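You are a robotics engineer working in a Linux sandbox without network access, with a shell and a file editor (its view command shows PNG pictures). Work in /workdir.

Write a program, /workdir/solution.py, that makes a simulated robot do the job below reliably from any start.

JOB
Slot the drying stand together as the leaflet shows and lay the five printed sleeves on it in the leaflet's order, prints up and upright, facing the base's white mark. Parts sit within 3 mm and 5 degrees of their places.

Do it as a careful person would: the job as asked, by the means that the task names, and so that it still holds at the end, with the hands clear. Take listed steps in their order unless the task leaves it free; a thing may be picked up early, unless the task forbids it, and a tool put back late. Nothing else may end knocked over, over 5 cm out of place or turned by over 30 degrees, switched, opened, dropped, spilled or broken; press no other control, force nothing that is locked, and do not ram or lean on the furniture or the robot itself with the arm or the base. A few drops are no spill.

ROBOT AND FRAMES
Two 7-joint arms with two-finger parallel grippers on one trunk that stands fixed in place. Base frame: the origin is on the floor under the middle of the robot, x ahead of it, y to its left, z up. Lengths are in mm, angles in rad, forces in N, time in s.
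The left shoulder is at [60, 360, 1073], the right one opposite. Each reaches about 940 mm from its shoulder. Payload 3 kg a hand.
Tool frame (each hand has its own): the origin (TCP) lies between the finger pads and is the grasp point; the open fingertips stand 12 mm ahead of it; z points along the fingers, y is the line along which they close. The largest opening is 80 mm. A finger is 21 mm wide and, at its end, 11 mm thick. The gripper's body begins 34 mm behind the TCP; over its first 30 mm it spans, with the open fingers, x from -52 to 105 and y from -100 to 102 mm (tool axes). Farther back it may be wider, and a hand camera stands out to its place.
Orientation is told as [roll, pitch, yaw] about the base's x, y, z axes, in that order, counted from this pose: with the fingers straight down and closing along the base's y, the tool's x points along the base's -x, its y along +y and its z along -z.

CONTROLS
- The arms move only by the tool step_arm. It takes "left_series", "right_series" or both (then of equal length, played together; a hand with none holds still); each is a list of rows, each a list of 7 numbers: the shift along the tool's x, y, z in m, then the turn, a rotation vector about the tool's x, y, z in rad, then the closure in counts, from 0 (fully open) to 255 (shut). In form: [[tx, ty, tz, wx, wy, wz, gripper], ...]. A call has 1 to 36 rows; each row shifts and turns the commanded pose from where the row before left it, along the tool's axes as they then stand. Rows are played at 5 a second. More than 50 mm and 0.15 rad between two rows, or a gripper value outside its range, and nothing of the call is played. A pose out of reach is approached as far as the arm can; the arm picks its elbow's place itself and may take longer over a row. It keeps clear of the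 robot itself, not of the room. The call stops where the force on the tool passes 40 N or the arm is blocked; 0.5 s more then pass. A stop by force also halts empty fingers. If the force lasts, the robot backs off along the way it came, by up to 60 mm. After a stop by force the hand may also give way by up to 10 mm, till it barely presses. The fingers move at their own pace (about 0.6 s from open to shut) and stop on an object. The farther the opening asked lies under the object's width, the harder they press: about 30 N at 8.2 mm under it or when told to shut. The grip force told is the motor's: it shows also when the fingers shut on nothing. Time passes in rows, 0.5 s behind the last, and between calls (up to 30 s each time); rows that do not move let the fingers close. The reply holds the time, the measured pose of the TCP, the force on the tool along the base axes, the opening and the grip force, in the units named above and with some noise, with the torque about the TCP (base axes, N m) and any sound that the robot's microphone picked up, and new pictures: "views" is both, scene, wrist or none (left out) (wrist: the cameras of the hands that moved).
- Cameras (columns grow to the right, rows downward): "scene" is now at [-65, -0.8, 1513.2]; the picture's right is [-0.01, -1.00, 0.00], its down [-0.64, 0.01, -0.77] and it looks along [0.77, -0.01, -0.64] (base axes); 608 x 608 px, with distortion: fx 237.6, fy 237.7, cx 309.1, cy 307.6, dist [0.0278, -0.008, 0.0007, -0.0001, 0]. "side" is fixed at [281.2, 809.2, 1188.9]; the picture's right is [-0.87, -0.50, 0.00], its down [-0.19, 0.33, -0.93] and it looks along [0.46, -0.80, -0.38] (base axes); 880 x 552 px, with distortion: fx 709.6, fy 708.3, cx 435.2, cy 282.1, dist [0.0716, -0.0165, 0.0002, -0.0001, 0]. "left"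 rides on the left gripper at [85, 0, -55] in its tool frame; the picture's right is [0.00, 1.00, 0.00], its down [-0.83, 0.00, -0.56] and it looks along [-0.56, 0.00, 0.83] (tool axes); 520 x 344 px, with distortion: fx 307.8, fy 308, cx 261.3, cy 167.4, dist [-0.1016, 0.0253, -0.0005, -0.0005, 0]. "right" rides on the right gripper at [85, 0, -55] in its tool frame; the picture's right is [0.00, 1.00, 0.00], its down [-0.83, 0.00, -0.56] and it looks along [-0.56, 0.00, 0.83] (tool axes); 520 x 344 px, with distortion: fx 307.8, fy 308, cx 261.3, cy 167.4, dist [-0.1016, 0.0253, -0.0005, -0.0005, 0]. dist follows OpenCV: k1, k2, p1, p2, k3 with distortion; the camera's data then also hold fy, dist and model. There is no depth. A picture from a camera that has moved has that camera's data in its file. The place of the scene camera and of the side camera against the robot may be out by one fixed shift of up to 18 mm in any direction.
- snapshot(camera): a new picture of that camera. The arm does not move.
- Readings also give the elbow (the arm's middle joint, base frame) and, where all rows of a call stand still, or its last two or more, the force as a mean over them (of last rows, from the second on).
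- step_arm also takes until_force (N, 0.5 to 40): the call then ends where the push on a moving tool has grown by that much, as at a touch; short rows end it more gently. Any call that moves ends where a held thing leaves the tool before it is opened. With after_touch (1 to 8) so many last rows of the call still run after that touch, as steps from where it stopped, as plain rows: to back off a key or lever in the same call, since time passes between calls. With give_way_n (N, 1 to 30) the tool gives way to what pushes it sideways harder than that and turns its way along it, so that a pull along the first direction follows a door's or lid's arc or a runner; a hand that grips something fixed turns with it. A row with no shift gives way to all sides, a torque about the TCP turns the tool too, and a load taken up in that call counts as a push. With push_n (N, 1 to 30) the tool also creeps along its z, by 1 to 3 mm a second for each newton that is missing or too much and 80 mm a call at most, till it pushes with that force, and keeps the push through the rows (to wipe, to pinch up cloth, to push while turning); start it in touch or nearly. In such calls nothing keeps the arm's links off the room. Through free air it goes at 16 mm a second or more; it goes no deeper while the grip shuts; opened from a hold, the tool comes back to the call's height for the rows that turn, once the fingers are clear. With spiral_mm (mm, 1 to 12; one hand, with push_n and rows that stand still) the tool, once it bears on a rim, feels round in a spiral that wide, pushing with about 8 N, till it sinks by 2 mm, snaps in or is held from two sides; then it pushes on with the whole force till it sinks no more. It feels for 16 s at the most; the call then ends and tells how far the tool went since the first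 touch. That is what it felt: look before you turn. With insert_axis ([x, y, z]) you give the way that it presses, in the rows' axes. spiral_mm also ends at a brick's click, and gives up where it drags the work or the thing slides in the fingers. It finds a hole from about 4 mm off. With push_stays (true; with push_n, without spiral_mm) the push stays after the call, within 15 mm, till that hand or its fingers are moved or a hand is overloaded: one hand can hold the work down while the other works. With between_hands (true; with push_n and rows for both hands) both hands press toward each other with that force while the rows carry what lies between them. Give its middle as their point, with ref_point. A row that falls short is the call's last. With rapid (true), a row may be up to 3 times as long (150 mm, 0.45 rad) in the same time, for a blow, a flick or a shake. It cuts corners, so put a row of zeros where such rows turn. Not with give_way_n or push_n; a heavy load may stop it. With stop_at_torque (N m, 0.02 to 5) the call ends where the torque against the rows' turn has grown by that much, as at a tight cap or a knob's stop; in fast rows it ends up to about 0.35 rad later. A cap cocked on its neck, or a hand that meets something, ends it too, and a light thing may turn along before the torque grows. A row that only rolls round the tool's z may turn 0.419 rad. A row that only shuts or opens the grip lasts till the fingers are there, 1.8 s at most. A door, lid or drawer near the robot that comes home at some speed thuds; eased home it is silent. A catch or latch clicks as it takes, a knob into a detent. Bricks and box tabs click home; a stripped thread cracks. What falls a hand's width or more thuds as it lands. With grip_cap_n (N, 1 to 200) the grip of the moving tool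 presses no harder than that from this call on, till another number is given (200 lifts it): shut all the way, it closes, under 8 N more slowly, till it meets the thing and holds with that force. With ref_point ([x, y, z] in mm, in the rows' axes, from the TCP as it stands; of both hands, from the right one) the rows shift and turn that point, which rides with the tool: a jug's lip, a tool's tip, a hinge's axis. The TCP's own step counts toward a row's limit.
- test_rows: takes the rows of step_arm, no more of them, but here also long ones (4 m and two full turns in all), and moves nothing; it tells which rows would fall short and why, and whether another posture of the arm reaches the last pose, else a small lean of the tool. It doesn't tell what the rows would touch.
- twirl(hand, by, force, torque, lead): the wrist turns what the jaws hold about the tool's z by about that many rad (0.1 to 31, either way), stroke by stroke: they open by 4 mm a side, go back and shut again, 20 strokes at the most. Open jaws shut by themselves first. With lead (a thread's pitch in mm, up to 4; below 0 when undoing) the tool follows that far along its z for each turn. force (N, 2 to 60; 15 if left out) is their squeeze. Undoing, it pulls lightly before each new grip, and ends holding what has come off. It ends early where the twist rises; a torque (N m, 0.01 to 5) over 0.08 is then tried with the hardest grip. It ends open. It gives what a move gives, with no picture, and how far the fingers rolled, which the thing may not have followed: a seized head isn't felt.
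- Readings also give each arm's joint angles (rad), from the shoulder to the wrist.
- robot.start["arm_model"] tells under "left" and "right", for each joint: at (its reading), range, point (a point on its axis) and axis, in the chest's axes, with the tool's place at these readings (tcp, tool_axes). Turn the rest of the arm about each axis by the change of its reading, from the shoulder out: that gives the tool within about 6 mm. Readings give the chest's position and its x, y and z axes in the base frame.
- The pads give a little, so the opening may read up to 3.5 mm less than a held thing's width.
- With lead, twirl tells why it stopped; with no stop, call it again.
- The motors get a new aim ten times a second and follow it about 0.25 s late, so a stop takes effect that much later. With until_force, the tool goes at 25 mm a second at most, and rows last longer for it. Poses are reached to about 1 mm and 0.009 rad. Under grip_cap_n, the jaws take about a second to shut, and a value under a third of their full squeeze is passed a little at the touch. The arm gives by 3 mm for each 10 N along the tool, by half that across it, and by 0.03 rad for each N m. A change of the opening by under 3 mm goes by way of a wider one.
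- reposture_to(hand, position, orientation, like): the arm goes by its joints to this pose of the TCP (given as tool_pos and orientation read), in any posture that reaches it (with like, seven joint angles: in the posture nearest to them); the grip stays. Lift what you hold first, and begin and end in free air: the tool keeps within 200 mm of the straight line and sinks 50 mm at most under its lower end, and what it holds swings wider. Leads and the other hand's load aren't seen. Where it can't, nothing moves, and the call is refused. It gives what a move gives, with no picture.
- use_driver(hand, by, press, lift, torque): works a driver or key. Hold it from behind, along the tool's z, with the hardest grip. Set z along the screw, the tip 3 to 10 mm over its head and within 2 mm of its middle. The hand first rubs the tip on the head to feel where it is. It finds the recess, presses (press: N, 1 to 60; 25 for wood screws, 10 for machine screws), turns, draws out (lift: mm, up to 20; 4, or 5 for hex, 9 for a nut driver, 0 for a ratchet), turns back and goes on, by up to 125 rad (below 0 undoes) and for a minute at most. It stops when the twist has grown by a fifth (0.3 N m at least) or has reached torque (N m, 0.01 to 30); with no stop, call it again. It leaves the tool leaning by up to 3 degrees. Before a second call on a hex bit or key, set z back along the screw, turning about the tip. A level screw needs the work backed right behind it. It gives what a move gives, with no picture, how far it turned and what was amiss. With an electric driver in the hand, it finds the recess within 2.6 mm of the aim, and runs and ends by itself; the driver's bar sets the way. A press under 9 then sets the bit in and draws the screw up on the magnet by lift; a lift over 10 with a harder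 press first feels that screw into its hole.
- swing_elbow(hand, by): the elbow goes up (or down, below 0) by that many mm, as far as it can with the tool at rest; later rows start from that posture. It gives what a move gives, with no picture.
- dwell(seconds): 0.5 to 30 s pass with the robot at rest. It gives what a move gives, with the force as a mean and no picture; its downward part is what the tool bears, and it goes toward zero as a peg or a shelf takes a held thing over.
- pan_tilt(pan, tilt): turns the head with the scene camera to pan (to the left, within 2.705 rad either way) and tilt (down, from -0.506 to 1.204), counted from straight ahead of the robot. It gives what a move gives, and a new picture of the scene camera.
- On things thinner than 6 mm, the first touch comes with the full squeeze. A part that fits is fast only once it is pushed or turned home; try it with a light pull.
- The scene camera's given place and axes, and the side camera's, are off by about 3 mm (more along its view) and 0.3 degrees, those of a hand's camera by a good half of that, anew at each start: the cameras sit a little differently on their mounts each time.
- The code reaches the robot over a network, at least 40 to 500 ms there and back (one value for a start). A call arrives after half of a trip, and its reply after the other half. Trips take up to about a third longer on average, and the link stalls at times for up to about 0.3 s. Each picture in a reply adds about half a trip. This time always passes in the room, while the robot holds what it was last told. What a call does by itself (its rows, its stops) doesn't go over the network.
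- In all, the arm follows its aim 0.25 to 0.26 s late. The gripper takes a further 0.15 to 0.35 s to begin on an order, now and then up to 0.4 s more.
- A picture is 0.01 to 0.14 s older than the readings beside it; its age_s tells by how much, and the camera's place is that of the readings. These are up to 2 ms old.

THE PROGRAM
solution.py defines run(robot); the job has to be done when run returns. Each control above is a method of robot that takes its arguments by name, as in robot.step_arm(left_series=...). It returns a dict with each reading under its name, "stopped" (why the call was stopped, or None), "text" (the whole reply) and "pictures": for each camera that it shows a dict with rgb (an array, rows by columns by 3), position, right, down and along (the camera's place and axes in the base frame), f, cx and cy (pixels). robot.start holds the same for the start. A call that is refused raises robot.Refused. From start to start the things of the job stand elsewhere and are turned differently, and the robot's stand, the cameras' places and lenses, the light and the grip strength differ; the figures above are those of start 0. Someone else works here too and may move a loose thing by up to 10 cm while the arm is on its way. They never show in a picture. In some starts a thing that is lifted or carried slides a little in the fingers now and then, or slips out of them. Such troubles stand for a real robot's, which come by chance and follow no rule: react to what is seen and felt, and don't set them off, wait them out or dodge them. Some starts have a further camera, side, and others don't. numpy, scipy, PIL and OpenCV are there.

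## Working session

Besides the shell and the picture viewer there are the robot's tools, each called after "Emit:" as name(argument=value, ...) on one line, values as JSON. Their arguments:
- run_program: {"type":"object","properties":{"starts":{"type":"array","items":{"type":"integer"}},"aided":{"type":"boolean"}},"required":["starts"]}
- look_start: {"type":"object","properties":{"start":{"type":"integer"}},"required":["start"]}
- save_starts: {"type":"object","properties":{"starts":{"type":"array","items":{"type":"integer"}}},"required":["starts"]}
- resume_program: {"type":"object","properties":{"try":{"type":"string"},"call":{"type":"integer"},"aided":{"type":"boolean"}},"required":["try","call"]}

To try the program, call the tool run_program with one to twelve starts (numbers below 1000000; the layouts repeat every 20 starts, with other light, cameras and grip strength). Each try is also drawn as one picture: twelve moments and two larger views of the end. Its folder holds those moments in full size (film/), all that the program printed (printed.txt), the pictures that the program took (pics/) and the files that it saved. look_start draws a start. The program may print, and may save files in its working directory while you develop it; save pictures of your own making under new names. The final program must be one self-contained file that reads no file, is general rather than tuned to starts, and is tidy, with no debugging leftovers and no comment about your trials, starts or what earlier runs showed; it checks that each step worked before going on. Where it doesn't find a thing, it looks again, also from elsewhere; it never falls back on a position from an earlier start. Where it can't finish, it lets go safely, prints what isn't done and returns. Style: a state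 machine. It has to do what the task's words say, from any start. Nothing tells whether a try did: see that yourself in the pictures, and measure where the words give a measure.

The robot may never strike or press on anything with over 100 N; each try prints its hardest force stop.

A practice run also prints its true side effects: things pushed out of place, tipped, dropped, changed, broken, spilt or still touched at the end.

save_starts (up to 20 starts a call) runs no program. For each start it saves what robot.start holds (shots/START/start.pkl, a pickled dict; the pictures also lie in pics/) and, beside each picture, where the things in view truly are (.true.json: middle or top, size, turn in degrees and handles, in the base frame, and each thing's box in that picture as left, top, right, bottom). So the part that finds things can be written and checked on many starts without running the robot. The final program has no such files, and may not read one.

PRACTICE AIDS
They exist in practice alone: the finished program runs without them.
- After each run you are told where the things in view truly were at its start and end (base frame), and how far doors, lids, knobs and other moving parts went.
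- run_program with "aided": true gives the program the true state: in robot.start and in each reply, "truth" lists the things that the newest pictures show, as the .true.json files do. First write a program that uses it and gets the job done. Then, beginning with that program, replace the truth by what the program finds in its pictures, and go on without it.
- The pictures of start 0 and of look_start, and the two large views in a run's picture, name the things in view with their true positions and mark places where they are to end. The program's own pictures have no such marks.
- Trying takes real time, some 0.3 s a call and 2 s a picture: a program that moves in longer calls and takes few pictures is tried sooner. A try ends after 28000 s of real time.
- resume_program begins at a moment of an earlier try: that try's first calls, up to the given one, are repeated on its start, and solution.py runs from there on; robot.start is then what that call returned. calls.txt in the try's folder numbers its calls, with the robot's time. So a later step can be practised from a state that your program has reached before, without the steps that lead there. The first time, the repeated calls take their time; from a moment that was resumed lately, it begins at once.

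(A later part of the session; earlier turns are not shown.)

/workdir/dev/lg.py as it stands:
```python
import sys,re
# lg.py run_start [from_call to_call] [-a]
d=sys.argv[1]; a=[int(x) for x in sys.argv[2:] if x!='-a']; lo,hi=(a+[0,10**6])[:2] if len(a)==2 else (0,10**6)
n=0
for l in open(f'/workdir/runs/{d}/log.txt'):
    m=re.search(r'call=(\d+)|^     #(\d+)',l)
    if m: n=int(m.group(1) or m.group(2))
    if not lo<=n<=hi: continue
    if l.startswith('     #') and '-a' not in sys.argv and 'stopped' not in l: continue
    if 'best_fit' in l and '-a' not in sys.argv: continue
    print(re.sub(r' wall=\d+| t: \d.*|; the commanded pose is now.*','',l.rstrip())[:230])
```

```bash
cd /workdir && cat src/h_job.py src/z_debug.py
```

```text
# ---------------------------------------------------------------------------- the job

State = Enum("State", "SURVEY CALIBRATE READ CHOOSE FIND PLAN DRAW SHOVE PICK CARRY ALIGN SEAT CHECK REVIEW RECOVER LEAVE DONE")
HEAD_LOOKS = ((0.0, 0.75), (0.3, 0.8), (-0.3, 0.8), (0.0, 0.55), (0.0, 1.0))
PATIENCE = 12


class Job:
    """Each state is a method that does its step, checks it and returns the next state."""

    def __init__(self, robot):
        self.bench = Bench(robot)
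        self.places = []
        self.part = self.route = self.push = None
        self.origin = None    # the tool pose at which the part in hand can be put back
        self.astray = False   # whether the part has got away and is still to be sought
        self.drawn = 0.0      # how far the stand has been drawn toward the robot
        self.to_draw = 0.0    # how far it is to be drawn next

    def run(self):
        state = State.SURVEY
        while state is not State.DONE:
            debug.state(self, state)  # dbg
            try:
                state = getattr(self, state.name.lower())()
            except (Setback, self.bench.robot.Refused) as setback:
                print(f"{state.name.lower()}: {setback}")
                debug.say("SETBACK", setback)  # dbg
                self.bench.setbacks += 1
                state = State.DONE if state is State.LEAVE else State.RECOVER if self.bench.setbacks < PATIENCE else State.LEAVE
        missing = [place.name for place in self.places if place.part is None] if self.places else ["everything"]
        print("not done: " + ", ".join(missing) if missing else "all done")

    @property
    def step(self):
        """The empty places of the leaflet's first unfinished step."""
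        empty = [place for place in self.places if place.part is None]
        return [place for place in empty if place.name == empty[0].name]

    @property
    def goal(self):
        """Where the part is to be let go."""
        return self.bench.base.pose @ let_go_pose(self.route.goal, self.part.shape)

    def tool_over_goal(self, height):
        return raised(self.goal, height) @ inverse(self.route.hand.hold)

    def lose(self, part, *spots):
        self.bench.lose(part, *spots)
        self.astray = True

    def survey(self):
        for pan, tilt in HEAD_LOOKS:
            view = self.bench.overview(pan, tilt)
            if self.bench.spot_base(view) and self.bench.spot_leaflet(view):
                return State.READ if self.places else State.CALIBRATE
        raise Setback("the base and the leaflet are not to be seen")

    def calibrate(self):
        if not self.bench.calibrate():
            raise Setback("the hands' views of the base do not agree")
        return State.READ

    def read(self):
        order = self.bench.read_leaflet()
        if not order:
            raise Setback("the leaflet cannot be read")
        self.places, self.bench.setbacks = slat_places() + sleeve_places(order), 0
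        return State.CHOOSE

    def choose(self):
        """Ticks off what sits in its place and turns to the next step."""
        bench = self.bench
        for place, part in itertools.product(self.step, list(bench.loose)):
            if place.takes(bench.base, part):
                part.pose, place.part, self.bench.setbacks = place.nearest_pose(bench.base, part), part, 0
                bench.bumps = []
                bench.loose.remove(part)
                bench.fixed.append(part)
                if part.name in SLATS and self.step and self.step[0].shape is SLEEVE:
                    self.to_draw = -self.drawn
                return State.CHOOSE
        if self.to_draw:
            return State.DRAW
        if not self.step:
            return State.REVIEW
        return State.PLAN if not self.astray and self.waiting() else State.FIND

    def waiting(self):
        return [part for part in self.bench.loose if part.name == self.step[0].name]

    def find(self):
        bench, name = self.bench, self.step[0].name
        for part, spot in [entry for entry in bench.lost if entry[0].name == name][:5]:
            self.part = bench.seek(part, spot)
            if self.part:
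                self.astray = False
                return State.CHOOSE
        for spot in bench.hints(name, bench.overview(*HEAD_LOOKS[self.bench.setbacks % len(HEAD_LOOKS)])):
            found = bench.inspect(name, spot)
            middle = np.mean([part.middle for part in found] or [spot], axis=0)
            if np.linalg.norm(middle - spot) > 50:
                bench.inspect(name, middle)
            if self.waiting():
                self.astray = False
                return State.CHOOSE
        raise Setback(f"no {name} is to be seen")

    def plan(self):
        bench, vary = self.bench, 8 * self.bench.setbacks
        if self.part not in self.waiting():
            self.part = min(self.waiting(), key=lambda part: np.linalg.norm(part.middle - bench.base.middle))
        part = self.part
        miss = self.step[0].miss(bench.base, part)
        if part.shape is SLEEVE and np.linalg.norm(miss[1:3]) < 2 and np.linalg.norm(miss[3:]) < 0.07:
            self.push = plan_shove(bench, part, -miss[0] * unit(part.pose[:3, 0] * [1, 1, 0]))
            if self.push and self.bench.setbacks < 4:
                return State.SHOVE
        route = first_in_reach(bench, part, routes(bench, part, self.step, vary))
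        if route:
            self.route = route
            return State.PICK
        if all(hand.load is None for hand in bench.hands):
            self.to_draw = needed_draw(bench, part, self.step, 8 + vary / 2)
            if self.to_draw:
                return State.DRAW
            self.push = plan_clearing(bench, part, self.step, vary)
            if self.push:
                return State.SHOVE
        raise Setback(f"the {part.name} cannot be taken to its place")

    def draw(self):
        """Pulls the stand by one of its slats: nearer if a place is out of reach, and back when the slats are in."""
        bench, way = self.bench, np.array([-self.to_draw, 0.0, 0.0])
        option = plan_draw(bench, way)
        if option is None:
            self.to_draw = 0.0
            raise Setback("the stand cannot be drawn")
        hand, part, grip = option
        debug.say("draw", self.to_draw, hand.name, part.name, debug.ps(part.pose), grip.tool[:3, 3])  # dbg
        hand.width = grip.width
        bench.travel(hand, part.pose @ grip.tool @ shift(z=-80))
        if not bench.follow_stand([bench.look(hand)]):
            raise Setback("the stand is not to be made out")
        if not hand.close_in(part, grip):
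            raise Setback(f"the fingers have met something beside the {part.name}")
        hand.jaws(0)
        start, self.to_draw = hand.tool, 0.0
        hand.feel(shift(*way) @ hand.aim, 25, stride=5)
        self.drawn += start[0, 3] - hand.tool[0, 3]
        bench.move_stand(shift(hand.tool[0, 3] - start[0, 3]) @ bench.base.pose)
        hand.jaws(grip.width + 4)
        hand.move(hand.aim @ shift(z=-30), stride=10)
        if not bench.follow_stand(bench.views_of(bench.base.middle, 2)):
            raise Setback("the stand is not to be made out")
        return State.CHOOSE

    def shove(self):
        hand, part, tool, way, on_top = self.push
        debug.say("shove", hand.name, part.name, way.round(1), debug.ps(tool), on_top)  # dbg
        hand.width = 0
        self.bench.setbacks += 1
        self.bench.travel(hand, raised(tool, 35))
        self.lose(part, part.middle + way)
        hand.settle(raised(tool, 25), within=1.5)
        if on_top:
            if not hand.feel(raised(tool, -12), 3):
                raise Setback(f"the {part.name} is not under the fingers")
            hand.play(hand.path([shift(*way) @ hand.aim], 6), push_n=4, insert_axis=list(-hand.aim[2, :3]))
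        else:
            if hand.feel(tool, 3):
                hand.move(raised(hand.aim, 1.5))
            hand.feel(shift(*way) @ hand.aim, 4, stride=5)
            hand.move(shift(*-4 * unit(way)) @ hand.aim)
        hand.move(raised(hand.aim, 35), stride=10)
        part.pose = shift(*way) @ part.pose
        return State.FIND if self.bench.setbacks < PATIENCE else State.LEAVE

    def pick(self):
        bench, part, (hand, grip, _, _) = self.bench, self.part, self.route
        giver = bench.other(hand) if bench.other(hand).load is part else None
        hand.width = grip.width
        if giver:
            hand.fly([part.pose @ grip.tool @ shift(z=-140)])
        bench.travel(hand, part.pose @ grip.tool @ shift(z=-60))
        view = bench.look(hand)
        debug.show("pick", [view], [part], bench.besides(part))  # dbg
        if not bench.refit([view], part, [1, 1, 0.5, 0.01, 0.003, 0.01]):
            if not giver:
                self.lose(part)
            raise Setback(f"the {part.name} is not where it was")
        if not hand.close_in(part, grip):
            if not giver:
                bench.bumps += [Body("bump", BUMP, finger.pose) for finger in gripper(hand.tool, hand.opening)[:2]]
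                self.lose(part)
            raise Setback(f"the fingers have met something beside the {part.name}")
        hand.grasp(part, grip)
        if not hand.holding:
            raise Setback(f"the fingers have missed the {part.name}")
        if giver:
            self.origin = pose(self.tool_over_goal(0)[:3, :3], self.origin[:3, 3] + 40 * UP)
            giver.release(giver.opening + 12)
            giver.move(giver.aim @ shift(z=-30), giver.aim @ shift(z=-130), stride=15)
        else:
            self.origin = hand.aim
            hand.move(raised(hand.aim, 25), stride=8)
        return State.CARRY

    def carry(self):
        """Takes the part over its goal, and the other hand to where it can watch."""
        bench, (hand, _, place, _) = self.bench, self.route
        tools = [self.tool_over_goal(height) for height in ((0, 110, place.depth + HOVER) if place else (0,))]
        bench.travel(hand, tools[-1])
        watcher = bench.other(hand)
        watcher.width = 80
        for tool in plan_watch(bench, hand, tools)[self.bench.setbacks:]:
            stations = bench.route(watcher, tool)
            if not bench.crowded(watcher, stations) and watcher.can_follow(stations):
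                watcher.fly(stations)
                return State.ALIGN
        raise Setback("the other hand finds no place to watch from")

    def align(self):
        bench, part, hand = self.bench, self.part, self.route.hand
        views = [bench.look(bench.other(hand)), bench.look(hand)]
        debug.dump("align", views, part=part)  # dbg
        if not hand.holding or not bench.measure_hold(hand, views):
            raise Setback(f"the {part.name} is not to be made out in the fingers")
        if self.route.place is None:
            debug.show("offer", views, [part], bench.besides(part))  # dbg
            return State.PLAN
        before = bench.base.pose
        if not bench.follow_stand(views):
            raise Setback("the base is not to be made out")
        debug.show("align", views, [part, bench.base], bench.besides(part))  # dbg
        return State.SEAT if apart(before, bench.base.pose)[0] < 8 else State.CARRY

    def seat(self):
        part, (hand, grip, place, _) = self.part, self.route
        if hand.feel(self.tool_over_goal(place.depth + 4), 5, stride=5):
            raise Setback(f"the {part.name} has met something above its place")
        hand.settle(self.tool_over_goal(place.depth + 3), within=0.8)
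        debug.say("over", debug.tw(inverse(self.goal) @ part.pose))  # dbg
        if part.shape is SLEEVE:
            if not hand.feel(self.tool_over_goal(3.5), 4):
                hand.settle(self.tool_over_goal(3.5), within=0.8)
                hand.feel(self.tool_over_goal(0.3), 4)
        else:
            hand.feel(self.tool_over_goal(-2.5), 8)
            if part.pose[2, 3] - self.goal[2, 3] > 3 and hand.holding:
                debug.say("before spiral", debug.tw(inverse(self.goal) @ part.pose))  # dbg
                hand.play([hand.aim] * 4, push_n=10, spiral_mm=2.5, insert_axis=list(-hand.aim[2, :3]))
        debug.say("down", debug.tw(inverse(self.goal) @ part.pose))  # dbg
        if part.pose[2, 3] - self.goal[2, 3] > 3 and hand.holding:
            raise Setback(f"the {part.name} does not go in")
        hand.release(grip.span + (9 if part.shape is SLEEVE else 6))
        hand.move(hand.aim @ shift(z=-25), stride=10)
        return State.CHECK

    def check(self):
        bench, part, (hand, _, place, goal) = self.bench, self.part, self.route
        hand.width = 80
        hand.move(raised(hand.aim, 85))
        views = [bench.look(bench.other(hand)), bench.look(hand)]
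        released, part.pose = part.pose, bench.base.pose @ goal
        bench.follow_stand(views)
        debug.dump("check", views, part=part)  # dbg
        found, share = best_fit(views, part, [bench.base.pose @ goal, released], [3, 3, 3, 0.05, 0.03, 0.03],
                                bench.besides(part), reaches=(5, 4, 3, 2, 2))
        part.pose = found.pose
        debug.say("check", part.name, debug.tw(from_twist(place.miss(bench.base, part))), round(share, 2))  # dbg
        debug.show("check", views, [part, bench.base], bench.things)  # dbg
        if share < 0.6 or not place.takes(bench.base, part) or other_ink(views, part, bench.besides(part)):
            self.lose(part)
            raise Setback(f"the {part.name} is not seen to sit in its place")
        return State.CHOOSE

    def review(self):
        """Looks the finished stand over, and takes up again whatever has come out of its place."""
        bench = self.bench
        views = bench.views_of(bench.level(bench.base.middle, 45)[:3, 3], 3)
        if not bench.follow_stand(views):
            raise Setback("the stand is not to be made out")
        debug.dump("review", views)  # dbg
        for place in self.places:
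            part = place.part
            found, share = best_fit(views, part, [part.pose], [2, 2, 2, 0.03, 0.02, 0.02], bench.besides(part))
            debug.say("review", part.name, debug.tw(from_twist(place.miss(bench.base, found))), round(share, 2), round(agreement(views, found, bench.besides(part))[1]))  # dbg
            if gone(views, found, bench.besides(part)) or (share > 0.7 and not place.takes(bench.base, found)):
                bench.fixed.remove(part)
                place.part = None
                self.lose(part)
                raise Setback(f"the {part.name} has come out of its place")
        return State.LEAVE

    def recover(self):
        """Backs the hands away from the work and takes the job up where it can go on."""
        bench, part = self.bench, self.part
        holder = next((hand for hand in bench.hands if hand.holding), None)
        for hand in bench.hands:
            if hand is not holder:
                if hand.load is not None and holder is None and part in bench.loose:
                    # A fall is noticed a little late, so the part lies rather back along its way.
                    back = (self.origin[:3, 3] if self.origin is not None else part.middle) - part.middle
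                    self.lose(part, *[part.middle + unit(back) * min(by, np.linalg.norm(back)) for by in (100, 260, -30)])
                hand.let_go()
        if holder is None:
            return State.CHOOSE if self.places else State.SURVEY
        if holder is not self.route.hand:
            self.route = Plan(holder, None, None, inverse(bench.base.pose) @ part.pose)
        else:
            holder.move(raised(holder.aim, 30), stride=10)
        bench.park(bench.other(holder))
        return State.CARRY

    def leave(self):
        """Puts a part that is still held back where it came from, or down where it is, and takes the hands away."""
        bench = self.bench
        for hand in bench.hands:
            if hand.holding:
                with contextlib.suppress(Setback):
                    bench.travel(hand, raised(self.origin, 30))
                hand.feel(raised(hand.aim, bench.table - hand.aim[2, 3]), 4, stride=5)
            hand.let_go()
        for hand in bench.hands:
            with contextlib.suppress(Setback):
                bench.park(hand)
        return State.DONE


def run(robot):
    debug.begin(robot)  # dbg
    Job(robot).run()


class Debug:
    def __init__(s): s.f = None; s.n = 0; s.last = {}; s.job = None; s.calls = 0
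    def begin(s, robot):
        import time
        s.f = open('log.txt', 'w', buffering=1); s.robot = robot; s.t0 = time.time(); s.last = robot.start
        np.set_printoptions(suppress=True, linewidth=250, precision=3, legacy='1.25')
        for name in ('step_arm', 'snapshot', 'test_rows', 'pan_tilt', 'dwell', 'reposture_to', 'swing_elbow'):
            def wrapped(f=getattr(robot, name), name=name, **k):
                if name == 'step_arm': s.sabotage(k)
                r = f(**k); s.calls += 1
                for h in ('left', 'right'):
                    if h + '_elbow' in r and abs(r[h + '_elbow'][1]) > s.wide + 10: s.wide = abs(r[h + '_elbow'][1]); s.say('  ELBOW', h, r[h + '_elbow'])
                if 'truth' in r and r['truth']: s.note(r['truth'])
                if name == 'step_arm': s.last = r
                if name == 'test_rows' and 'every row' not in r['text']: s.say('test_rows', r['text'][:200])
                return r
            setattr(robot, name, wrapped)
    true = []; seen = {}; wide = 400; fresh = False; rng = None; DROP = 0.0; MOVE = 0.0; moved = None; dropped = None
    def sabotage(s, k):
        if not s.DROP or s.now is not State.CARRY or not s.fresh: return
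        if s.rng is None: s.rng = np.random.default_rng(int(abs(s.robot.start['left_tool_pos'][0] * 10 + s.robot.start['right_force'][0] * 1000))); s.dropped = set(); s.first = s.rng.integers(0, 4)
        hand = s.job.route.hand; rows = k.get(hand.name + '_series'); n = len(s.job.bench.fixed)
        if not rows or len(rows) < 5: return
        s.fresh = False
        if n < s.first or n in s.dropped or (s.dropped and s.rng.random() > s.DROP): return
        s.dropped.add(n); at = int(s.rng.integers(0, len(rows) - 2)); s.say('INJECT', s.job.part.name, at, len(rows))
        rows += [[0.] * 6 + rows[0][6:] for _ in range(6)]
        for row in rows[at:at + 3]: row[6] = max(int((80 - hand.opening - 5) * 255 / 80), 0)
        del rows[at + 7:]
    def mover(s, job, state):
        if s.moved is None: s.mrng = np.random.default_rng(int(abs(s.robot.start['left_tool_pos'][0] * 10 + s.robot.start['right_force'][0] * 1000))); s.moved = set()
        b = job.bench; n = len(b.fixed); r = s.mrng
        if (n, state) in s.moved: return
        s.moved.add((n, state))
        if r.random() > s.MOVE * (1 if state is State.PICK else 0.3): return
        a = r.uniform(0, 7); d = r.uniform(15, 100); c = job.part.middle if state is State.PICK else b.base.middle
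        M = shift(d * np.cos(a), d * np.sin(a)) @ shift(*c) @ turn('z', r.uniform(-0.3, 0.3)) @ shift(*-c)
        if state is State.CARRY: kind = 'stand'; b.move_stand(M @ b.base.pose)
        else:
            kind = r.choice(['one', 'all'])
            for p in b.loose:
                if p is job.part or (kind == 'all' and (p.shape is SLEEVE) == (job.part.shape is SLEEVE)): p.pose = M @ p.pose
        s.say('MOVER', kind, job.part.name, round(d), round(np.degrees(a)), round(np.degrees(heading(M))))
    def dump(s, tag, views, part=None, spot=None):
        if not s.f: return
        import pickle
        b = s.job.bench; P = lambda bodies: [(x.name, x.pose) for x in bodies]
        pics = [({k: v for k, v in w.picture.items() if k != 'rgb'}, cv2.imencode('.png', np.uint8(w.picture['rgb']))[1], [h.mount for h in b.hands].index(w.mount), P(w.blockers)) for w in views]
        pickle.dump(dict(pics=pics, readings={k: v for k, v in b.hands[0].readings.items() if k != 'pictures'}, base=b.base.pose, leaflet=b.leaflet.pose, fixed=P(b.fixed), loose=P(b.loose),
                         hands=[(h.mount.bias, h.mount.seat, h.hold, h.span, h.width, h.load is not None) for h in b.hands], part=part and (part.name, part.pose), spot=spot, truth=s.true), open(f'd{s.calls:04d}_{tag}.pkl', 'wb'))
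    def note(s, truth):
        s.true = truth
        for t in truth:
            old = s.seen.setdefault(t['name'], [])
            if old and s.calls > 40 and min(np.linalg.norm(np.array(t['centre']) - c) for c in old) > 2.5: s.say('  NEW', s.calls, t['name'], t['centre'], t.get('yaw'), t.get('tilt'))
            old.append(np.array(t['centre']))
    def say(s, *a):
        if s.f: print('  ', *a, file=s.f)
        else: print('  ', *a)
    def ps(s, P): return f"({P[0,3]:.1f},{P[1,3]:.1f},{P[2,3]:.1f}|{np.degrees(heading(P)):.1f},{np.degrees(np.arccos(np.clip(P[2,2],-1,1))):.1f})"
    def tw(s, P): t = to_twist(P); return f"[{t[0]:.2f} {t[1]:.2f} {t[2]:.2f}|{np.degrees(t[3]):.2f} {np.degrees(t[4]):.2f} {np.degrees(t[5]):.2f}]"
    def state(s, job, state):
        import time
        s.job = job; s.now = state
        if state is State.CARRY: s.fresh = True
        if s.MOVE and state in (State.PICK, State.CARRY): s.mover(job, state)
        print(f"{state.name} {job.step[0].name if job.step else ''} call={s.calls} t={s.last['t']} wall={time.time()-s.t0:.0f}", file=s.f)
    def played(s, hand, poses, options, reply):
        T = hand.tool; e = T[:3, 3] - poses[-1][:3, 3]; r = np.degrees(Rotation.from_matrix(T[:3, :3] @ poses[-1][:3, :3].T).as_rotvec())
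        s.say(f"  #{s.calls} {hand.name} n={len(poses)-1} to {poses[-1][:3,3].round(1)} err {e.round(1)} {r.round(2)} F{reply[hand.name+'_force']} open {hand.opening} g{reply[hand.name+'_gripper_force']}", options or '', reply['stopped'] or '', reply['text'][:330].split('\n')[0] if 'push_n' in options else '', reply.get('sound') or '')
    verbose = False
    def edge(s, edge, scores, poses):
        if s.verbose and len(scores): s.say('edge', edge.round().tolist(), len(scores), round(scores.max(), 2), s.ps(poses[scores.argmax()]))
    def truth(s, tag, body):
        c = body.middle
        near = sorted(s.true, key=lambda t: np.linalg.norm(np.array(t['centre']) - c))[:1]
        for t in near: s.say('truth', tag, t['name'], t['centre'], t['yaw'], t.get('tilt'), 'mine', c.round(1), s.ps(body.pose))
    def save(s, tag, im):
        s.n += 1
        cv2.imwrite(f'd{s.calls:04d}_{tag}.jpg', im[..., ::-1], [cv2.IMWRITE_JPEG_QUALITY, 88])
    def page(s, page, score, order):
        s.say('page', score, order); s.save('page', cv2.resize(page.clip(0, 255).astype(np.uint8), None, fx=3, fy=3))
    def show(s, tag, views, bodies, others=()):
        ims = []; scale = 1.5
        for view in views:
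            im = cv2.resize((255 * (view.rgb / 255) ** 0.8).astype(np.uint8), None, fx=scale, fy=scale, interpolation=cv2.INTER_CUBIC)
            for b in bodies:
                idx, tr = visible_edges(view, b, [o for o in list(bodies) + list(others) if o.shape is not b.shape or apart(o.pose, b.pose)[0] > 8])
                if not len(idx): continue
                px, n = edge_pixels(view, b, idx); off, st = nearest_edges(view, px, n, 2)
                for p, o, q, t in zip(px, off, st, tr):
                    c = (0, 255, 0) if abs(o) < 0.9 and q > view.faint else (255, 0, 0) if q > view.faint else (0, 80, 255)
                    cv2.circle(im, tuple(int(v) for v in np.round(((p + .5) * scale - .5) * 8)), 9 if t > .5 else 4, c, -1, cv2.LINE_AA, 3)
            ims.append(im[::-1, ::-1] if view.size[0] == 520 else im)
        if ims:
            if len(ims) > 2: ims += [ims[0] * 0] * (len(ims) % 2); s.save(tag, np.vstack([np.hstack(ims[i:i + 2]) for i in range(0, len(ims), 2)]))
            else: s.save(tag, np.hstack(ims))


debug = Debug()
```

```bash
cd /workdir && ls runs/022_start100 | head -80; python3 dev/lg.py 022_start100 | head -40; cat dev/pl.py dev/dv.py
```

```text
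calls.txt
d0003_survey.jpg
d0031_calibrate.pkl
d0034_page.jpg
d0046_inspect.jpg
d0046_stock.pkl
d0056_inspect.jpg
d0056_stock.pkl
d0059_pick.jpg
d0070_align.jpg
d0070_align.pkl
d0082_check.jpg
d0082_check.pkl
d0086_pick.jpg
d0096_align.jpg
d0096_align.pkl
d0106_check.jpg
d0106_check.pkl
d0110_pick.jpg
d0134_seek.jpg
d0134_seek.pkl
d0155_seek.jpg
d0155_seek.pkl
d0176_seek.jpg
d0176_seek.pkl
d0199_seek.jpg
d0199_seek.pkl
d0219_seek.jpg
d0219_seek.pkl
d0239_seek.jpg
d0239_seek.pkl
d0256_seek.jpg
d0256_seek.pkl
d0271_seek.jpg
d0271_seek.pkl
d0286_seek.jpg
d0286_seek.pkl
d0301_seek.jpg
d0301_seek.pkl
d0316_seek.jpg
d0316_seek.pkl
film
film.png
log.txt
pics
printed.txt
solution.py
SURVEY  call=0 t=0.0
CALIBRATE  call=3 t=5.0
   calibrated 8 (730.4,-9.6,767.0|-3.7,0.0) [array([ 0.093,  1.763, -2.469, -0.001,  0.003,  0.001]), array([ 0.545, -0.042,  1.266, -0.003,  0.002,  0.001])] [1.0, 1.0, 0.91, 1.0, 0.99, 0.98, 0.98, 1.0]
READ  call=31 t=53.6
   page 0.4488889 ['blue', 'red', 'purple', 'green', 'orange']
CHOOSE bearer call=34 t=58.8
FIND bearer call=34 t=58.8
   hints bearer [[784.0, 395.0, 776.0], [565.0, 296.0, 776.0], [1063.0, -223.0, 776.0], [541.0, 2.0, 776.0], [763.0, -313.0, 776.0], [1093.0, 206.0, 776.0], [742.0, 245.0, 776.0]]
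   gone []
   inspect [('guard', '(762.0,381.4,748.1|0.0,0.6)', [0.77, 845.28]), ('guard', '(761.9,417.7,748.0|0.0,0.3)', [0.81, 805.63]), ('rail', '(762.4,345.9,748.6|0.0,0.0)', [0.87, 880.69]), ('rail', '(762.5,309.9,748.7|0.0,0.1)', [0.88
   inspect []
   inspect []
   gone []
   inspect []
   inspect []
   inspect []
CHOOSE bearer call=56 t=96.4
PLAN bearer call=56 t=96.4
   plan bearer left  grip [-30.    0.   37.5] [[-1.0, 0.0, -0.0], [0.0, 0.0, -1.0]] 15 slack [101, 4]
PICK bearer call=57 t=96.4
   refit bearer [-0.47 -0.80 0.02|-0.52 -0.06 -0.09] 0.81
CARRY bearer call=65 t=114.6
ALIGN bearer call=68 t=121.1
   held bearer moved [0.14 0.05 1.34|1.04 -0.02 -0.05] 0.73 [[0.74, 176.04], [0.86, 50.52]]
   stand (730.5,-9.8,767.0|-3.7,0.0) 0.81
SEAT bearer call=70 t=122.7
   over [-0.88 0.73 14.67|0.07 0.15 0.11]
     #77 left n=6 to [ 693.9 -107.1  788.5] err [-0.   0.3  3.5] [ 0.05 -0.31  0.11] F[0.0, -0.1, -0.6] open 8.1 g38.2 {'until_force': 8} stopped in row 6 (left hand): the force on the tool changed by as much as was asked; the com
   down [0.13 0.38 1.12|0.07 -0.31 0.11]
CHECK bearer call=79 t=134.8
   stand (730.5,-9.6,767.0|-3.7,0.0) 0.85
   check bearer [0.07 0.32 0.20|0.99 -0.02 0.13] 0.86
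CHOOSE bearer call=82 t=137.6
CHOOSE bearer call=82 t=137.6
PLAN bearer call=82 t=137.6
   plan bearer left  grip [ 0.   0.  37.5] [[-1.0, 0.0, -0.0], [0.0, 0.0, -1.0]] 15 slack [79, 26]
PICK bearer call=84 t=141.0
   refit bearer [-0.34 -0.75 -0.12|-0.18 0.01 -0.08] 0.88
CARRY bearer call=91 t=153.5
ALIGN bearer call=94 t=159.9
import sys,time; sys.path.insert(0,'dev')
from dv import *
np.set_printoptions(legacy='1.25')
for f in sys.argv[1:]:
    b,views,part,D=restore(f); t0=time.time(); print(f,part.name)
    job=Job(b.robot); job.bench=b; job.places=slat_places()+sleeve_places('blue red purple green orange'.split())
    for pl in job.places:
        pl.part=next((p for p in b.fixed if pl.takes(b.base,p)),None)
    for h in b.hands: h.load=None
    say=debug.say; debug.say=lambda *a:None if 'best_fit' in a[0] else say(*a)
    job.part=b.pick_out(views,part,D['spot']); print(f'   {time.time()-t0:.0f}s')
    for _ in range(3):
        if not job.part: break
        try: st=job.plan()
        except Setback as e: print(e); break
        print('  ',st,f'{time.time()-t0:.0f}s')
        if st is not State.SHOVE: break
        p=job.push; print('   shove',p.hand.name,p.way.round(),debug.ps(p.tool),p.on_top); p.part.pose=shift(*p.way)@p.part.pose
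    debug.say=say
import sys, json, pickle, glob, os
from PIL import Image
src=''.join(open(f).read() for f in sorted(glob.glob('/workdir/src/[a-z]_*.py')))
exec(compile(src,'core','exec'))
np.set_printoptions(suppress=True,linewidth=200,precision=3)
def loadpic(path):
    path=path.replace('.png','').replace('.json','')
    d=json.load(open(path+'.json')); d['rgb']=np.array(Image.open(path+'.png').convert('RGB')); return d
def overlay(view,bodies,others=(),scale=2,rot=True):
    im=cv2.resize((255*(view.rgb/255)**0.8).astype(np.uint8),None,fx=scale,fy=scale,interpolation=cv2.INTER_CUBIC)
    for b in bodies:
        idx,tr=visible_edges(view,b,list(bodies)+list(others))
        if not len(idx): continue
        px,n=edge_pixels(view,b,idx); off,st=nearest_edges(view,px,n,2)
        for p,o,s,t in zip(px,off,st,tr):
            c=(0,255,0) if abs(o)<0.9 and s>view.faint else (255,0,0) if s>view.faint else (0,80,255)
            cv2.circle(im,tuple(np.round(((p+.5)*scale-.5)*8).astype(int)),9 if t>.5 else 4,c,-1,cv2.LINE_AA,3)
    return np.ascontiguousarray(im[::-1,::-1]) if rot and view.size[0]==520 else im
def sheet(ims,cols,out='/workdir/dev/m.png'):
    h=max(i.shape[0] for i in ims);w=max(i.shape[1] for i in ims)
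    M=np.zeros((h*((len(ims)+cols-1)//cols),w*cols,3),np.uint8)
    for k,i in enumerate(ims): M[(k//cols)*h:(k//cols)*h+i.shape[0],(k%cols)*w:(k%cols)*w+i.shape[1]]=i
    Image.fromarray(M).save(out)

R0=np.diag([-1.,1,-1]); _a=np.arctan2(0.5633,0.8263)
CAM=pose(np.array([[0,1,0],[-np.cos(_a),0,-np.sin(_a)],[-np.sin(_a),0,np.cos(_a)]]).T,[85,0,-55])
def toolpose(r,h): return pose(Rotation.from_euler('xyz',r[h+'_orientation']).as_matrix()@R0,r[h+'_tool_pos'])
def calib(s):
    D=pickle.load(open(f'/workdir/runs/007_start{s}/calib.pkl','rb')); T=D['truth']; V={}
    t=[t for t in T if t['name']=='stand base'][0]
    base=Body('base',BASE,shift(*t['centre'][:2],767)@turn('z',np.radians(t['yaw'])))
    M={h:Mount() for h in('left','right','scene')}; dd={'left':[],'right':[]}
    for e in D['log']:
        h=e['cam']
        if h=='scene': V['scene']=[View(e['pic'],M[h])]; continue
        tool=toolpose(e['read'],h); v=View(e['pic'],M[h],gripper(tool,e['read'][h+'_opening'])[:2]); V.setdefault(e['tag'],[]).append(v); n=tool@CAM
        dd[h].append(np.r_[v.told[:3,3]-n[:3,3],Rotation.from_matrix(v.told[:3,:3]@n[:3,:3].T).as_rotvec()])
    for h in dd: M[h].bias=from_twist(np.mean(dd[h],0))
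    fit(V['base'],{base:[10,10,10,0,0,0.1]},mounts=[M['left'],M['right']],reaches=(8,6,4,3,2,2))
    return V,base,T
def truths(s):
    T={}
    for f in glob.glob(f'/workdir/shots/{s}/pics/*.true.json'):
        d=json.load(open(f)); d=d if isinstance(d,list) else d.get('things',d)
        for t in d: T[(t['name'],tuple(t['centre']))]=t
    return list(T.values())
def ps(P): return f"({P[0,3]:.1f},{P[1,3]:.1f},{P[2,3]:.1f},{np.degrees(heading(P)):.1f})"

class FakeRobot:
    Refused=KeyError
    def __init__(s,r): s.start=r
    def test_rows(s,**k): return {'text':'every row is in reach'}
def restore(path):
    D=pickle.load(open(path,'rb')); b=Bench(FakeRobot(D['readings'])); b.park=lambda h:None
    SH=dict(SLATS,finger=FINGER,palm=PALM,wrist=WRIST,box=HAND_BOX,camera=HAND_CAMERA)
    B=lambda L:[Body(n,SH.get(n,SLEEVE),p) for n,p in L]
    b.base.pose=D['base']; b.leaflet=Body('leaflet',LEAFLET,D['leaflet']); b.fixed=B(D['fixed']); b.loose=B(D['loose'])
    part=None
    if D['part']: part=next((p for p in b.loose if np.allclose(p.pose,D['part'][1])),B([D['part']])[0])
    for h,(bias,seat,hold,span,width,load) in zip(b.hands,D['hands']):
        h.mount.bias,h.mount.seat,h.hold,h.span,h.width=bias,seat,hold,span,width; h.load=part if load else None
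    views=[View(dict(p,rgb=cv2.imdecode(png,1)),b.hands[m].mount,B(bl)) for p,png,m,bl in D['pics']]
    debug.true=D['truth']; debug.save=lambda tag,im:Image.fromarray(im).save('/workdir/dev/m.png')
    return b,views,part,DException ignored on flushing sys.stdout:
BrokenPipeError: [Errno 32] Broken pipe
```

View /workdir/runs/022_start100/film.png

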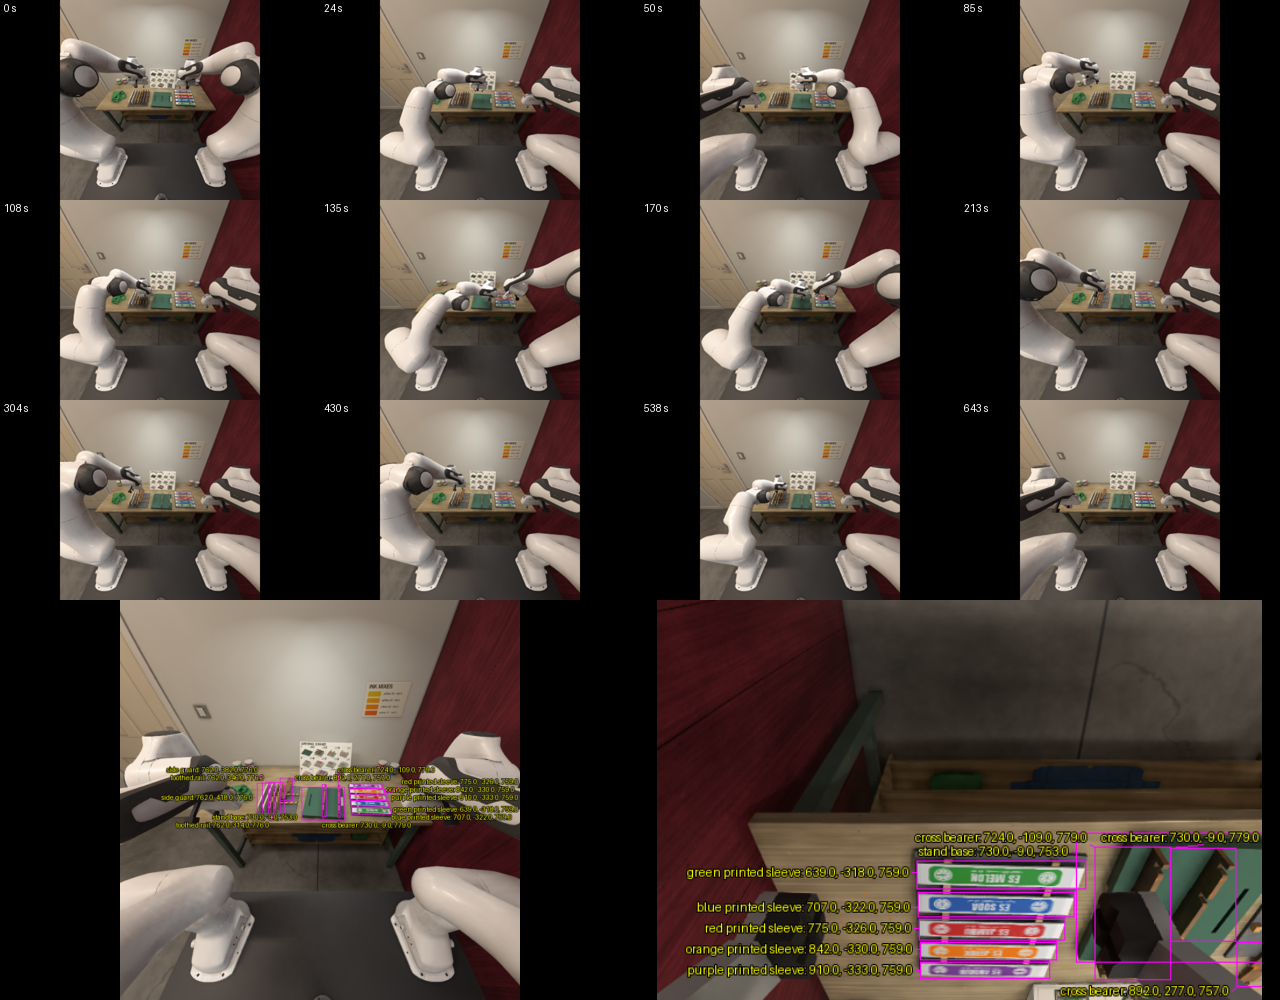

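View /workdir/runs/022_start100/d0134_seek.jpg

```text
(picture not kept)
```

```bash
cd /workdir && python3 dev/lg.py 022_start100 106 135 -a; python3 dev/pl.py runs/022_start100/d0134_seek.pkl
```

```text
     #106 left n=1 to [730.6  -7.9 903. ] err [ 0.   0.  -0.1] [-0.01 -0.11  0.  ] F[-0.1, -0.5, 0.1] open 80.0 g0.0
     best_fit stand 1 [('(730.6,-9.5,767.0|-3.6,0.0)', 0.85)]
   stand (730.6,-9.5,767.0|-3.6,0.0) 0.85
     best_fit bearer 2 [('(730.3,-8.5,755.8|-3.8,1.4)', 0.88), ('(730.3,-8.6,755.8|-3.8,1.4)', 0.88)]
   check bearer [-0.31 0.42 0.34|1.40 -0.00 -0.16] 0.88
CHOOSE bearer call=106 t=176.4
CHOOSE bearer call=106 t=176.4
PLAN bearer call=106 t=176.4
     #107 right n=10 to [ 320. -380. 1080.] err [-1.1  0.8 -1.4] [-0.   -0.4  -0.11] F[-0.4, 1.5, 0.3] open 80.0 g0.1
   plan bearer left  grip [ 0.   0.  37.5] [[-1.0, 0.0, -0.0], [0.0, 0.0, -1.0]] 15 slack [84, 63]
PICK bearer call=108 t=179.6
     #109 left n=12 to [761.9 274.4 845.7] err [ 2.  -0.3 -0.6] [-0.08 -0.27 -0.28] F[-0.4, -0.5, 0.5] open 15.2 g0.1
     #110 left n=1 to [763.9 274.1 845.1] err [-0.2 -0.  -0.5] [-0.  0. -0.] F[0.0, 0.3, -0.3] open 15.2 g0.0
     best_fit bearer 7 [('(761.9,273.6,748.3|0.1,0.3)', 0.88), ('(761.9,273.1,748.3|0.1,0.9)', 0.85), ('(761.9,274.2,748.3|-0.0,0.3)', 0.85)]
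   refit bearer [-0.30 -0.04 0.09|0.17 -0.05 0.03] 0.88
     #111 left n=7 to [761.7 273.9 811.8] err [-2.1 -0.2  0.1] [ 0.15 -0.11  0.09] F[-0.2, -0.3, -0.7] open 15.2 g0.1 {'until_force': 5}
     #112 left n=1 to [761.7 273.9 811.8] err [-0.2 -0.4  1. ] [ 0.15 -0.11  0.09] F[0.6, 0.3, -0.2] open 15.2 g0.1
     #113 left n=1 to [761.7 273.9 811.8] err [-0.2 -0.4  1. ] [ 0.15 -0.11  0.09] F[-0.7, -0.1, -1.0] open 15.2 g0.0
     #114 left n=1 to [761.7 273.9 811.8] err [ 0.  -0.   0.1] [ 0.15 -0.11  0.09] F[0.0, -0.2, 0.5] open 15.2 g0.1
     #115 left n=9 to [761.8 273.8 785.8] err [-0.3 -0.1 -0.3] [ 0.03 -0.11  0.09] F[-0.5, -0.4, 0.8] open 15.2 g0.0 {'until_force': 5}
     #116 left n=3 to [761.6 273.7 785.7] err [-0.2 -0.  -0.3] [0.13 0.45 0.05] F[-0.2, -0.1, 1.0] open 8.4 g37.8
     #117 left n=4 to [761.6 273.7 810.7] err [-0.3  0.2 -1.7] [0.13 0.45 0.05] F[0.3, 0.6, -0.9] open 8.4 g37.6
CARRY bearer call=117 t=193.3
     #118 left n=8 to [736.6  90.3 834. ] err [ 2.2 14.9 36.2] [-0.1   0.24  0.02] F[-0.2, -2.0, -0.7] open 0.0 g29.1  stopped in row 8 (left hand): the held thing left the tool
   SETBACK the bearer has left the fingers
RECOVER bearer call=118 t=195.4
     #119 left n=3 to [738.8 105.2 870.2] err [0.7 3.8 0.6] [ 0.1  -0.24  0.29] F[1.3, 0.7, 0.0] open 6.0 g0.1
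     #120 left n=4 to [738.9 105.3 905.2] err [0.6 2.7 1.1] [ 0.1  -0.24  0.29] F[-0.2, 0.9, -0.9] open 6.0 g0.0
     #121 right n=3 to [ 318.9 -379.2 1078.6] err [0.2 0.2 0.1] [ 0.12  0.34 -0.06] F[-0.6, -0.3, -0.3] open 80.0 g0.1
CHOOSE bearer call=121 t=199.6
FIND bearer call=121 t=199.6
     #123 left n=5 to [ 676.9  214.2 1004.4] err [ 0.8  0.5 -2.2] [-0.02 -0.07  0.07] F[-0.2, -0.3, -0.1] open 80.0 g0.1
     #124 left n=1 to [ 677.7  214.7 1002.2] err [ 0.1 -0.   0.4] [0.25 0.06 0.09] F[0.4, -0.5, 0.5] open 80.0 g0.1
     #126 left n=8 to [ 716.9  270.  1013.2] err [-1.2  1.6  1.9] [ 0.07  0.35 -0.01] F[0.6, -1.3, 0.8] open 80.0 g0.2
     #127 left n=1 to [ 715.7  271.6 1015.1] err [0.  0.  0.2] [ 0.02 -0.05  0.22] F[0.4, 0.2, -0.5] open 80.0 g0.0
     #129 left n=15 to [ 689.4  154.2 1013.3] err [-0.4 -0.6  0.2] [-0.27 -0.61  0.33] F[-0.8, 0.2, 0.3] open 80.0 g0.0
     #130 left n=1 to [ 687.6  146.4 1013.2] err [-0.  -0.5  0.7] [ 0.43  0.1  -0.03] F[-0.4, 0.8, 0.4] open 80.0 g0.0
     #131 left n=1 to [ 687.6  146.3 1013.3] err [ 0.1 -0.6  0.5] [ 0.22  0.11 -0.18] F[0.2, -0.4, -0.5] open 80.0 g0.1
     #133 left n=10 to [615.5 228.7 972.1] err [-0.4 -0.   0.8] [-0.08  0.16 -0.52] F[-0.1, -0.5, 0.4] open 80.0 g0.1
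     #134 left n=1 to [615.1 228.7 972.9] err [ 0.2  0.1 -0.2] [0.03 0.11 0.23] F[0.6, 0.2, -0.1] open 80.0 g0.0
     best_fit stand 1 [('(730.5,-9.6,767.0|-3.7,0.0)', 0.87)]
   stand (730.5,-9.6,767.0|-3.7,0.0) 0.87
     best_fit bearer 12 [('(762.3,270.1,757.1|0.0,52.7)', 0.89), ('(762.3,270.1,757.1|-180.0,52.7)', 0.89), ('(762.3,270.1,757.1|-180.0,52.7)', 0.89)]
   sought bearer (762.3,270.1,757.1|0.0,52.7) 0.89
     best_fit rail 7 [('(762.5,309.8,748.7|0.1,8.8)', 0.93), ('(762.2,301.1,749.7|0.1,8.4)', 0.56), ('(762.1,303.6,748.1|0.3,6.1)', 0.5)]
   refit rail [0.03 -0.04 -0.06|-8.68 -0.00 0.03] 0.93
   gone []
CHOOSE bearer call=134 t=214.2
PLAN bearer call=134 t=214.2
SHOVE bearer call=135 t=214.2
   shove left bearer [38.  0.  0.] (588.2,288.9,776.7|90.0,180.0) False
runs/022_start100/d0134_seek.pkl bearer
   sought bearer (762.3,270.1,757.1|0.0,52.7) 0.89
   refit rail [0.03 -0.04 -0.06|-8.68 -0.00 0.03] 0.93
   12s
   State.SHOVE 22s
   shove left [38.  0.  0.] (588.2,288.9,776.7|90.0,180.0) False
   State.SHOVE 30s
   shove left [38.  0.  0.] (626.2,288.9,776.7|90.0,180.0) False
   State.SHOVE 38s
   shove left [38.  0.  0.] (664.2,289.0,776.7|90.0,180.0) False
```

```bash
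cd /workdir && for r in 102 108 104; do echo == $r; python3 dev/lg.py 022_start$r | grep -n -i -A7 "SETBACK" | cut -c1-170 | grep -v "^.*CHOOSE\|stand (" | head -40; done; python3 dev/lg.py 022_start104 | grep -i "review\|check green" | cut -c1-150
```

```text
== 102
40:   SETBACK the bearer has left the fingers
41-RECOVER bearer call=109 t=184.1
43-FIND bearer call=112 t=188.7
45-   sought bearer (520.6,336.8,747.9|177.9,0.1) 0.9
46-   refit bearer [0.29 -0.29 0.21|-0.48 -0.04 0.03] 0.84
47-   gone []
== 108
156:   SETBACK the blue has left the fingers
157-RECOVER blue call=287 t=490.2
159-FIND blue call=290 t=494.3
161-   sought blue (518.4,-367.3,758.2|-92.6,0.7) 0.98
162-   refit red [0.05 -0.02 -0.06|-0.04 -0.02 0.00] 0.99
163-   refit green [0.05 -0.00 -0.32|-0.60 0.03 0.02] 0.99
--
187:   SETBACK the red has left the fingers
188-RECOVER red call=341 t=590.6
190-FIND red call=344 t=595.0
192-   sought red (585.0,-368.4,758.4|-92.2,0.6) 0.99
193-   refit orange [-0.23 -0.06 0.09|-0.22 -0.14 -0.05] 0.99
194-   gone []
== 104
244:   SETBACK the green has come out of its place
245-RECOVER green call=415 t=637.1
247-FIND green call=418 t=642.2
249-   sought green (625.7,99.8,820.4|-88.0,30.5) 0.91
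250-   gone []
CHECK green call=372 t=577.2
   check green [1.99 0.65 0.59|0.47 -0.10 -0.27] 0.95
REVIEW  call=403 t=620.2
   review bearer [-0.22 -0.08 0.34|0.02 0.04 -0.19] 0.7 28
   review bearer [-0.26 0.03 0.52|0.05 -0.04 -0.35] 0.48 31
   review bearer [-0.06 -0.03 -0.32|-0.05 -0.10 -0.23] 0.63 26
   review rail [0.85 0.13 0.13|-0.15 -0.02 0.03] 0.85 238
   review rail [-0.02 0.09 0.15|-0.46 0.09 -0.08] 0.9 187
   review guard [0.41 -0.02 -0.21|-0.01 0.06 0.05] 0.86 509
   review guard [-0.77 0.11 0.36|-0.40 0.09 0.07] 0.94 515
   review blue [-0.31 0.75 -0.11|0.21 -0.22 -0.31] 0.98 750
   review red [0.26 0.65 0.07|0.40 -0.24 -0.25] 0.97 886
   review purple [1.05 0.60 0.15|0.61 -0.24 -0.24] 0.94 1039
   review green [2.35 0.47 0.10|0.56 -0.22 -0.23] 0.97 899
REVIEW  call=448 t=701.8
   review bearer [-0.22 -0.01 0.29|-0.04 -0.00 -0.12] 0.67 28
   review bearer [-0.36 -0.02 0.50|0.09 -0.09 -0.27] 0.57 28
   review bearer [-0.04 0.09 -0.19|-0.03 -0.07 -0.17] 0.63 23
   review rail [0.82 0.07 0.04|-0.28 0.03 0.01] 0.9 239
   review rail [0.01 0.07 0.10|-0.48 0.05 -0.06] 0.9 185
   review guard [0.44 -0.05 -0.06|-0.00 0.01 0.03] 0.85 507
   review guard [-0.88 0.10 0.32|-0.42 0.01 0.10] 0.94 519
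   review blue [-0.34 0.70 0.14|0.30 -0.18 -0.30] 0.98 755
   review red [0.19 0.66 0.39|0.31 -0.22 -0.23] 0.97 887
   review purple [1.02 0.65 0.43|0.51 -0.22 -0.22] 0.94 1039
   review green [0.09 0.63 0.45|0.64 -0.24 -0.20] 0.98 924
   review orange [-0.03 0.63 0.46|0.77 -0.21 -0.20] 0.95 933
```

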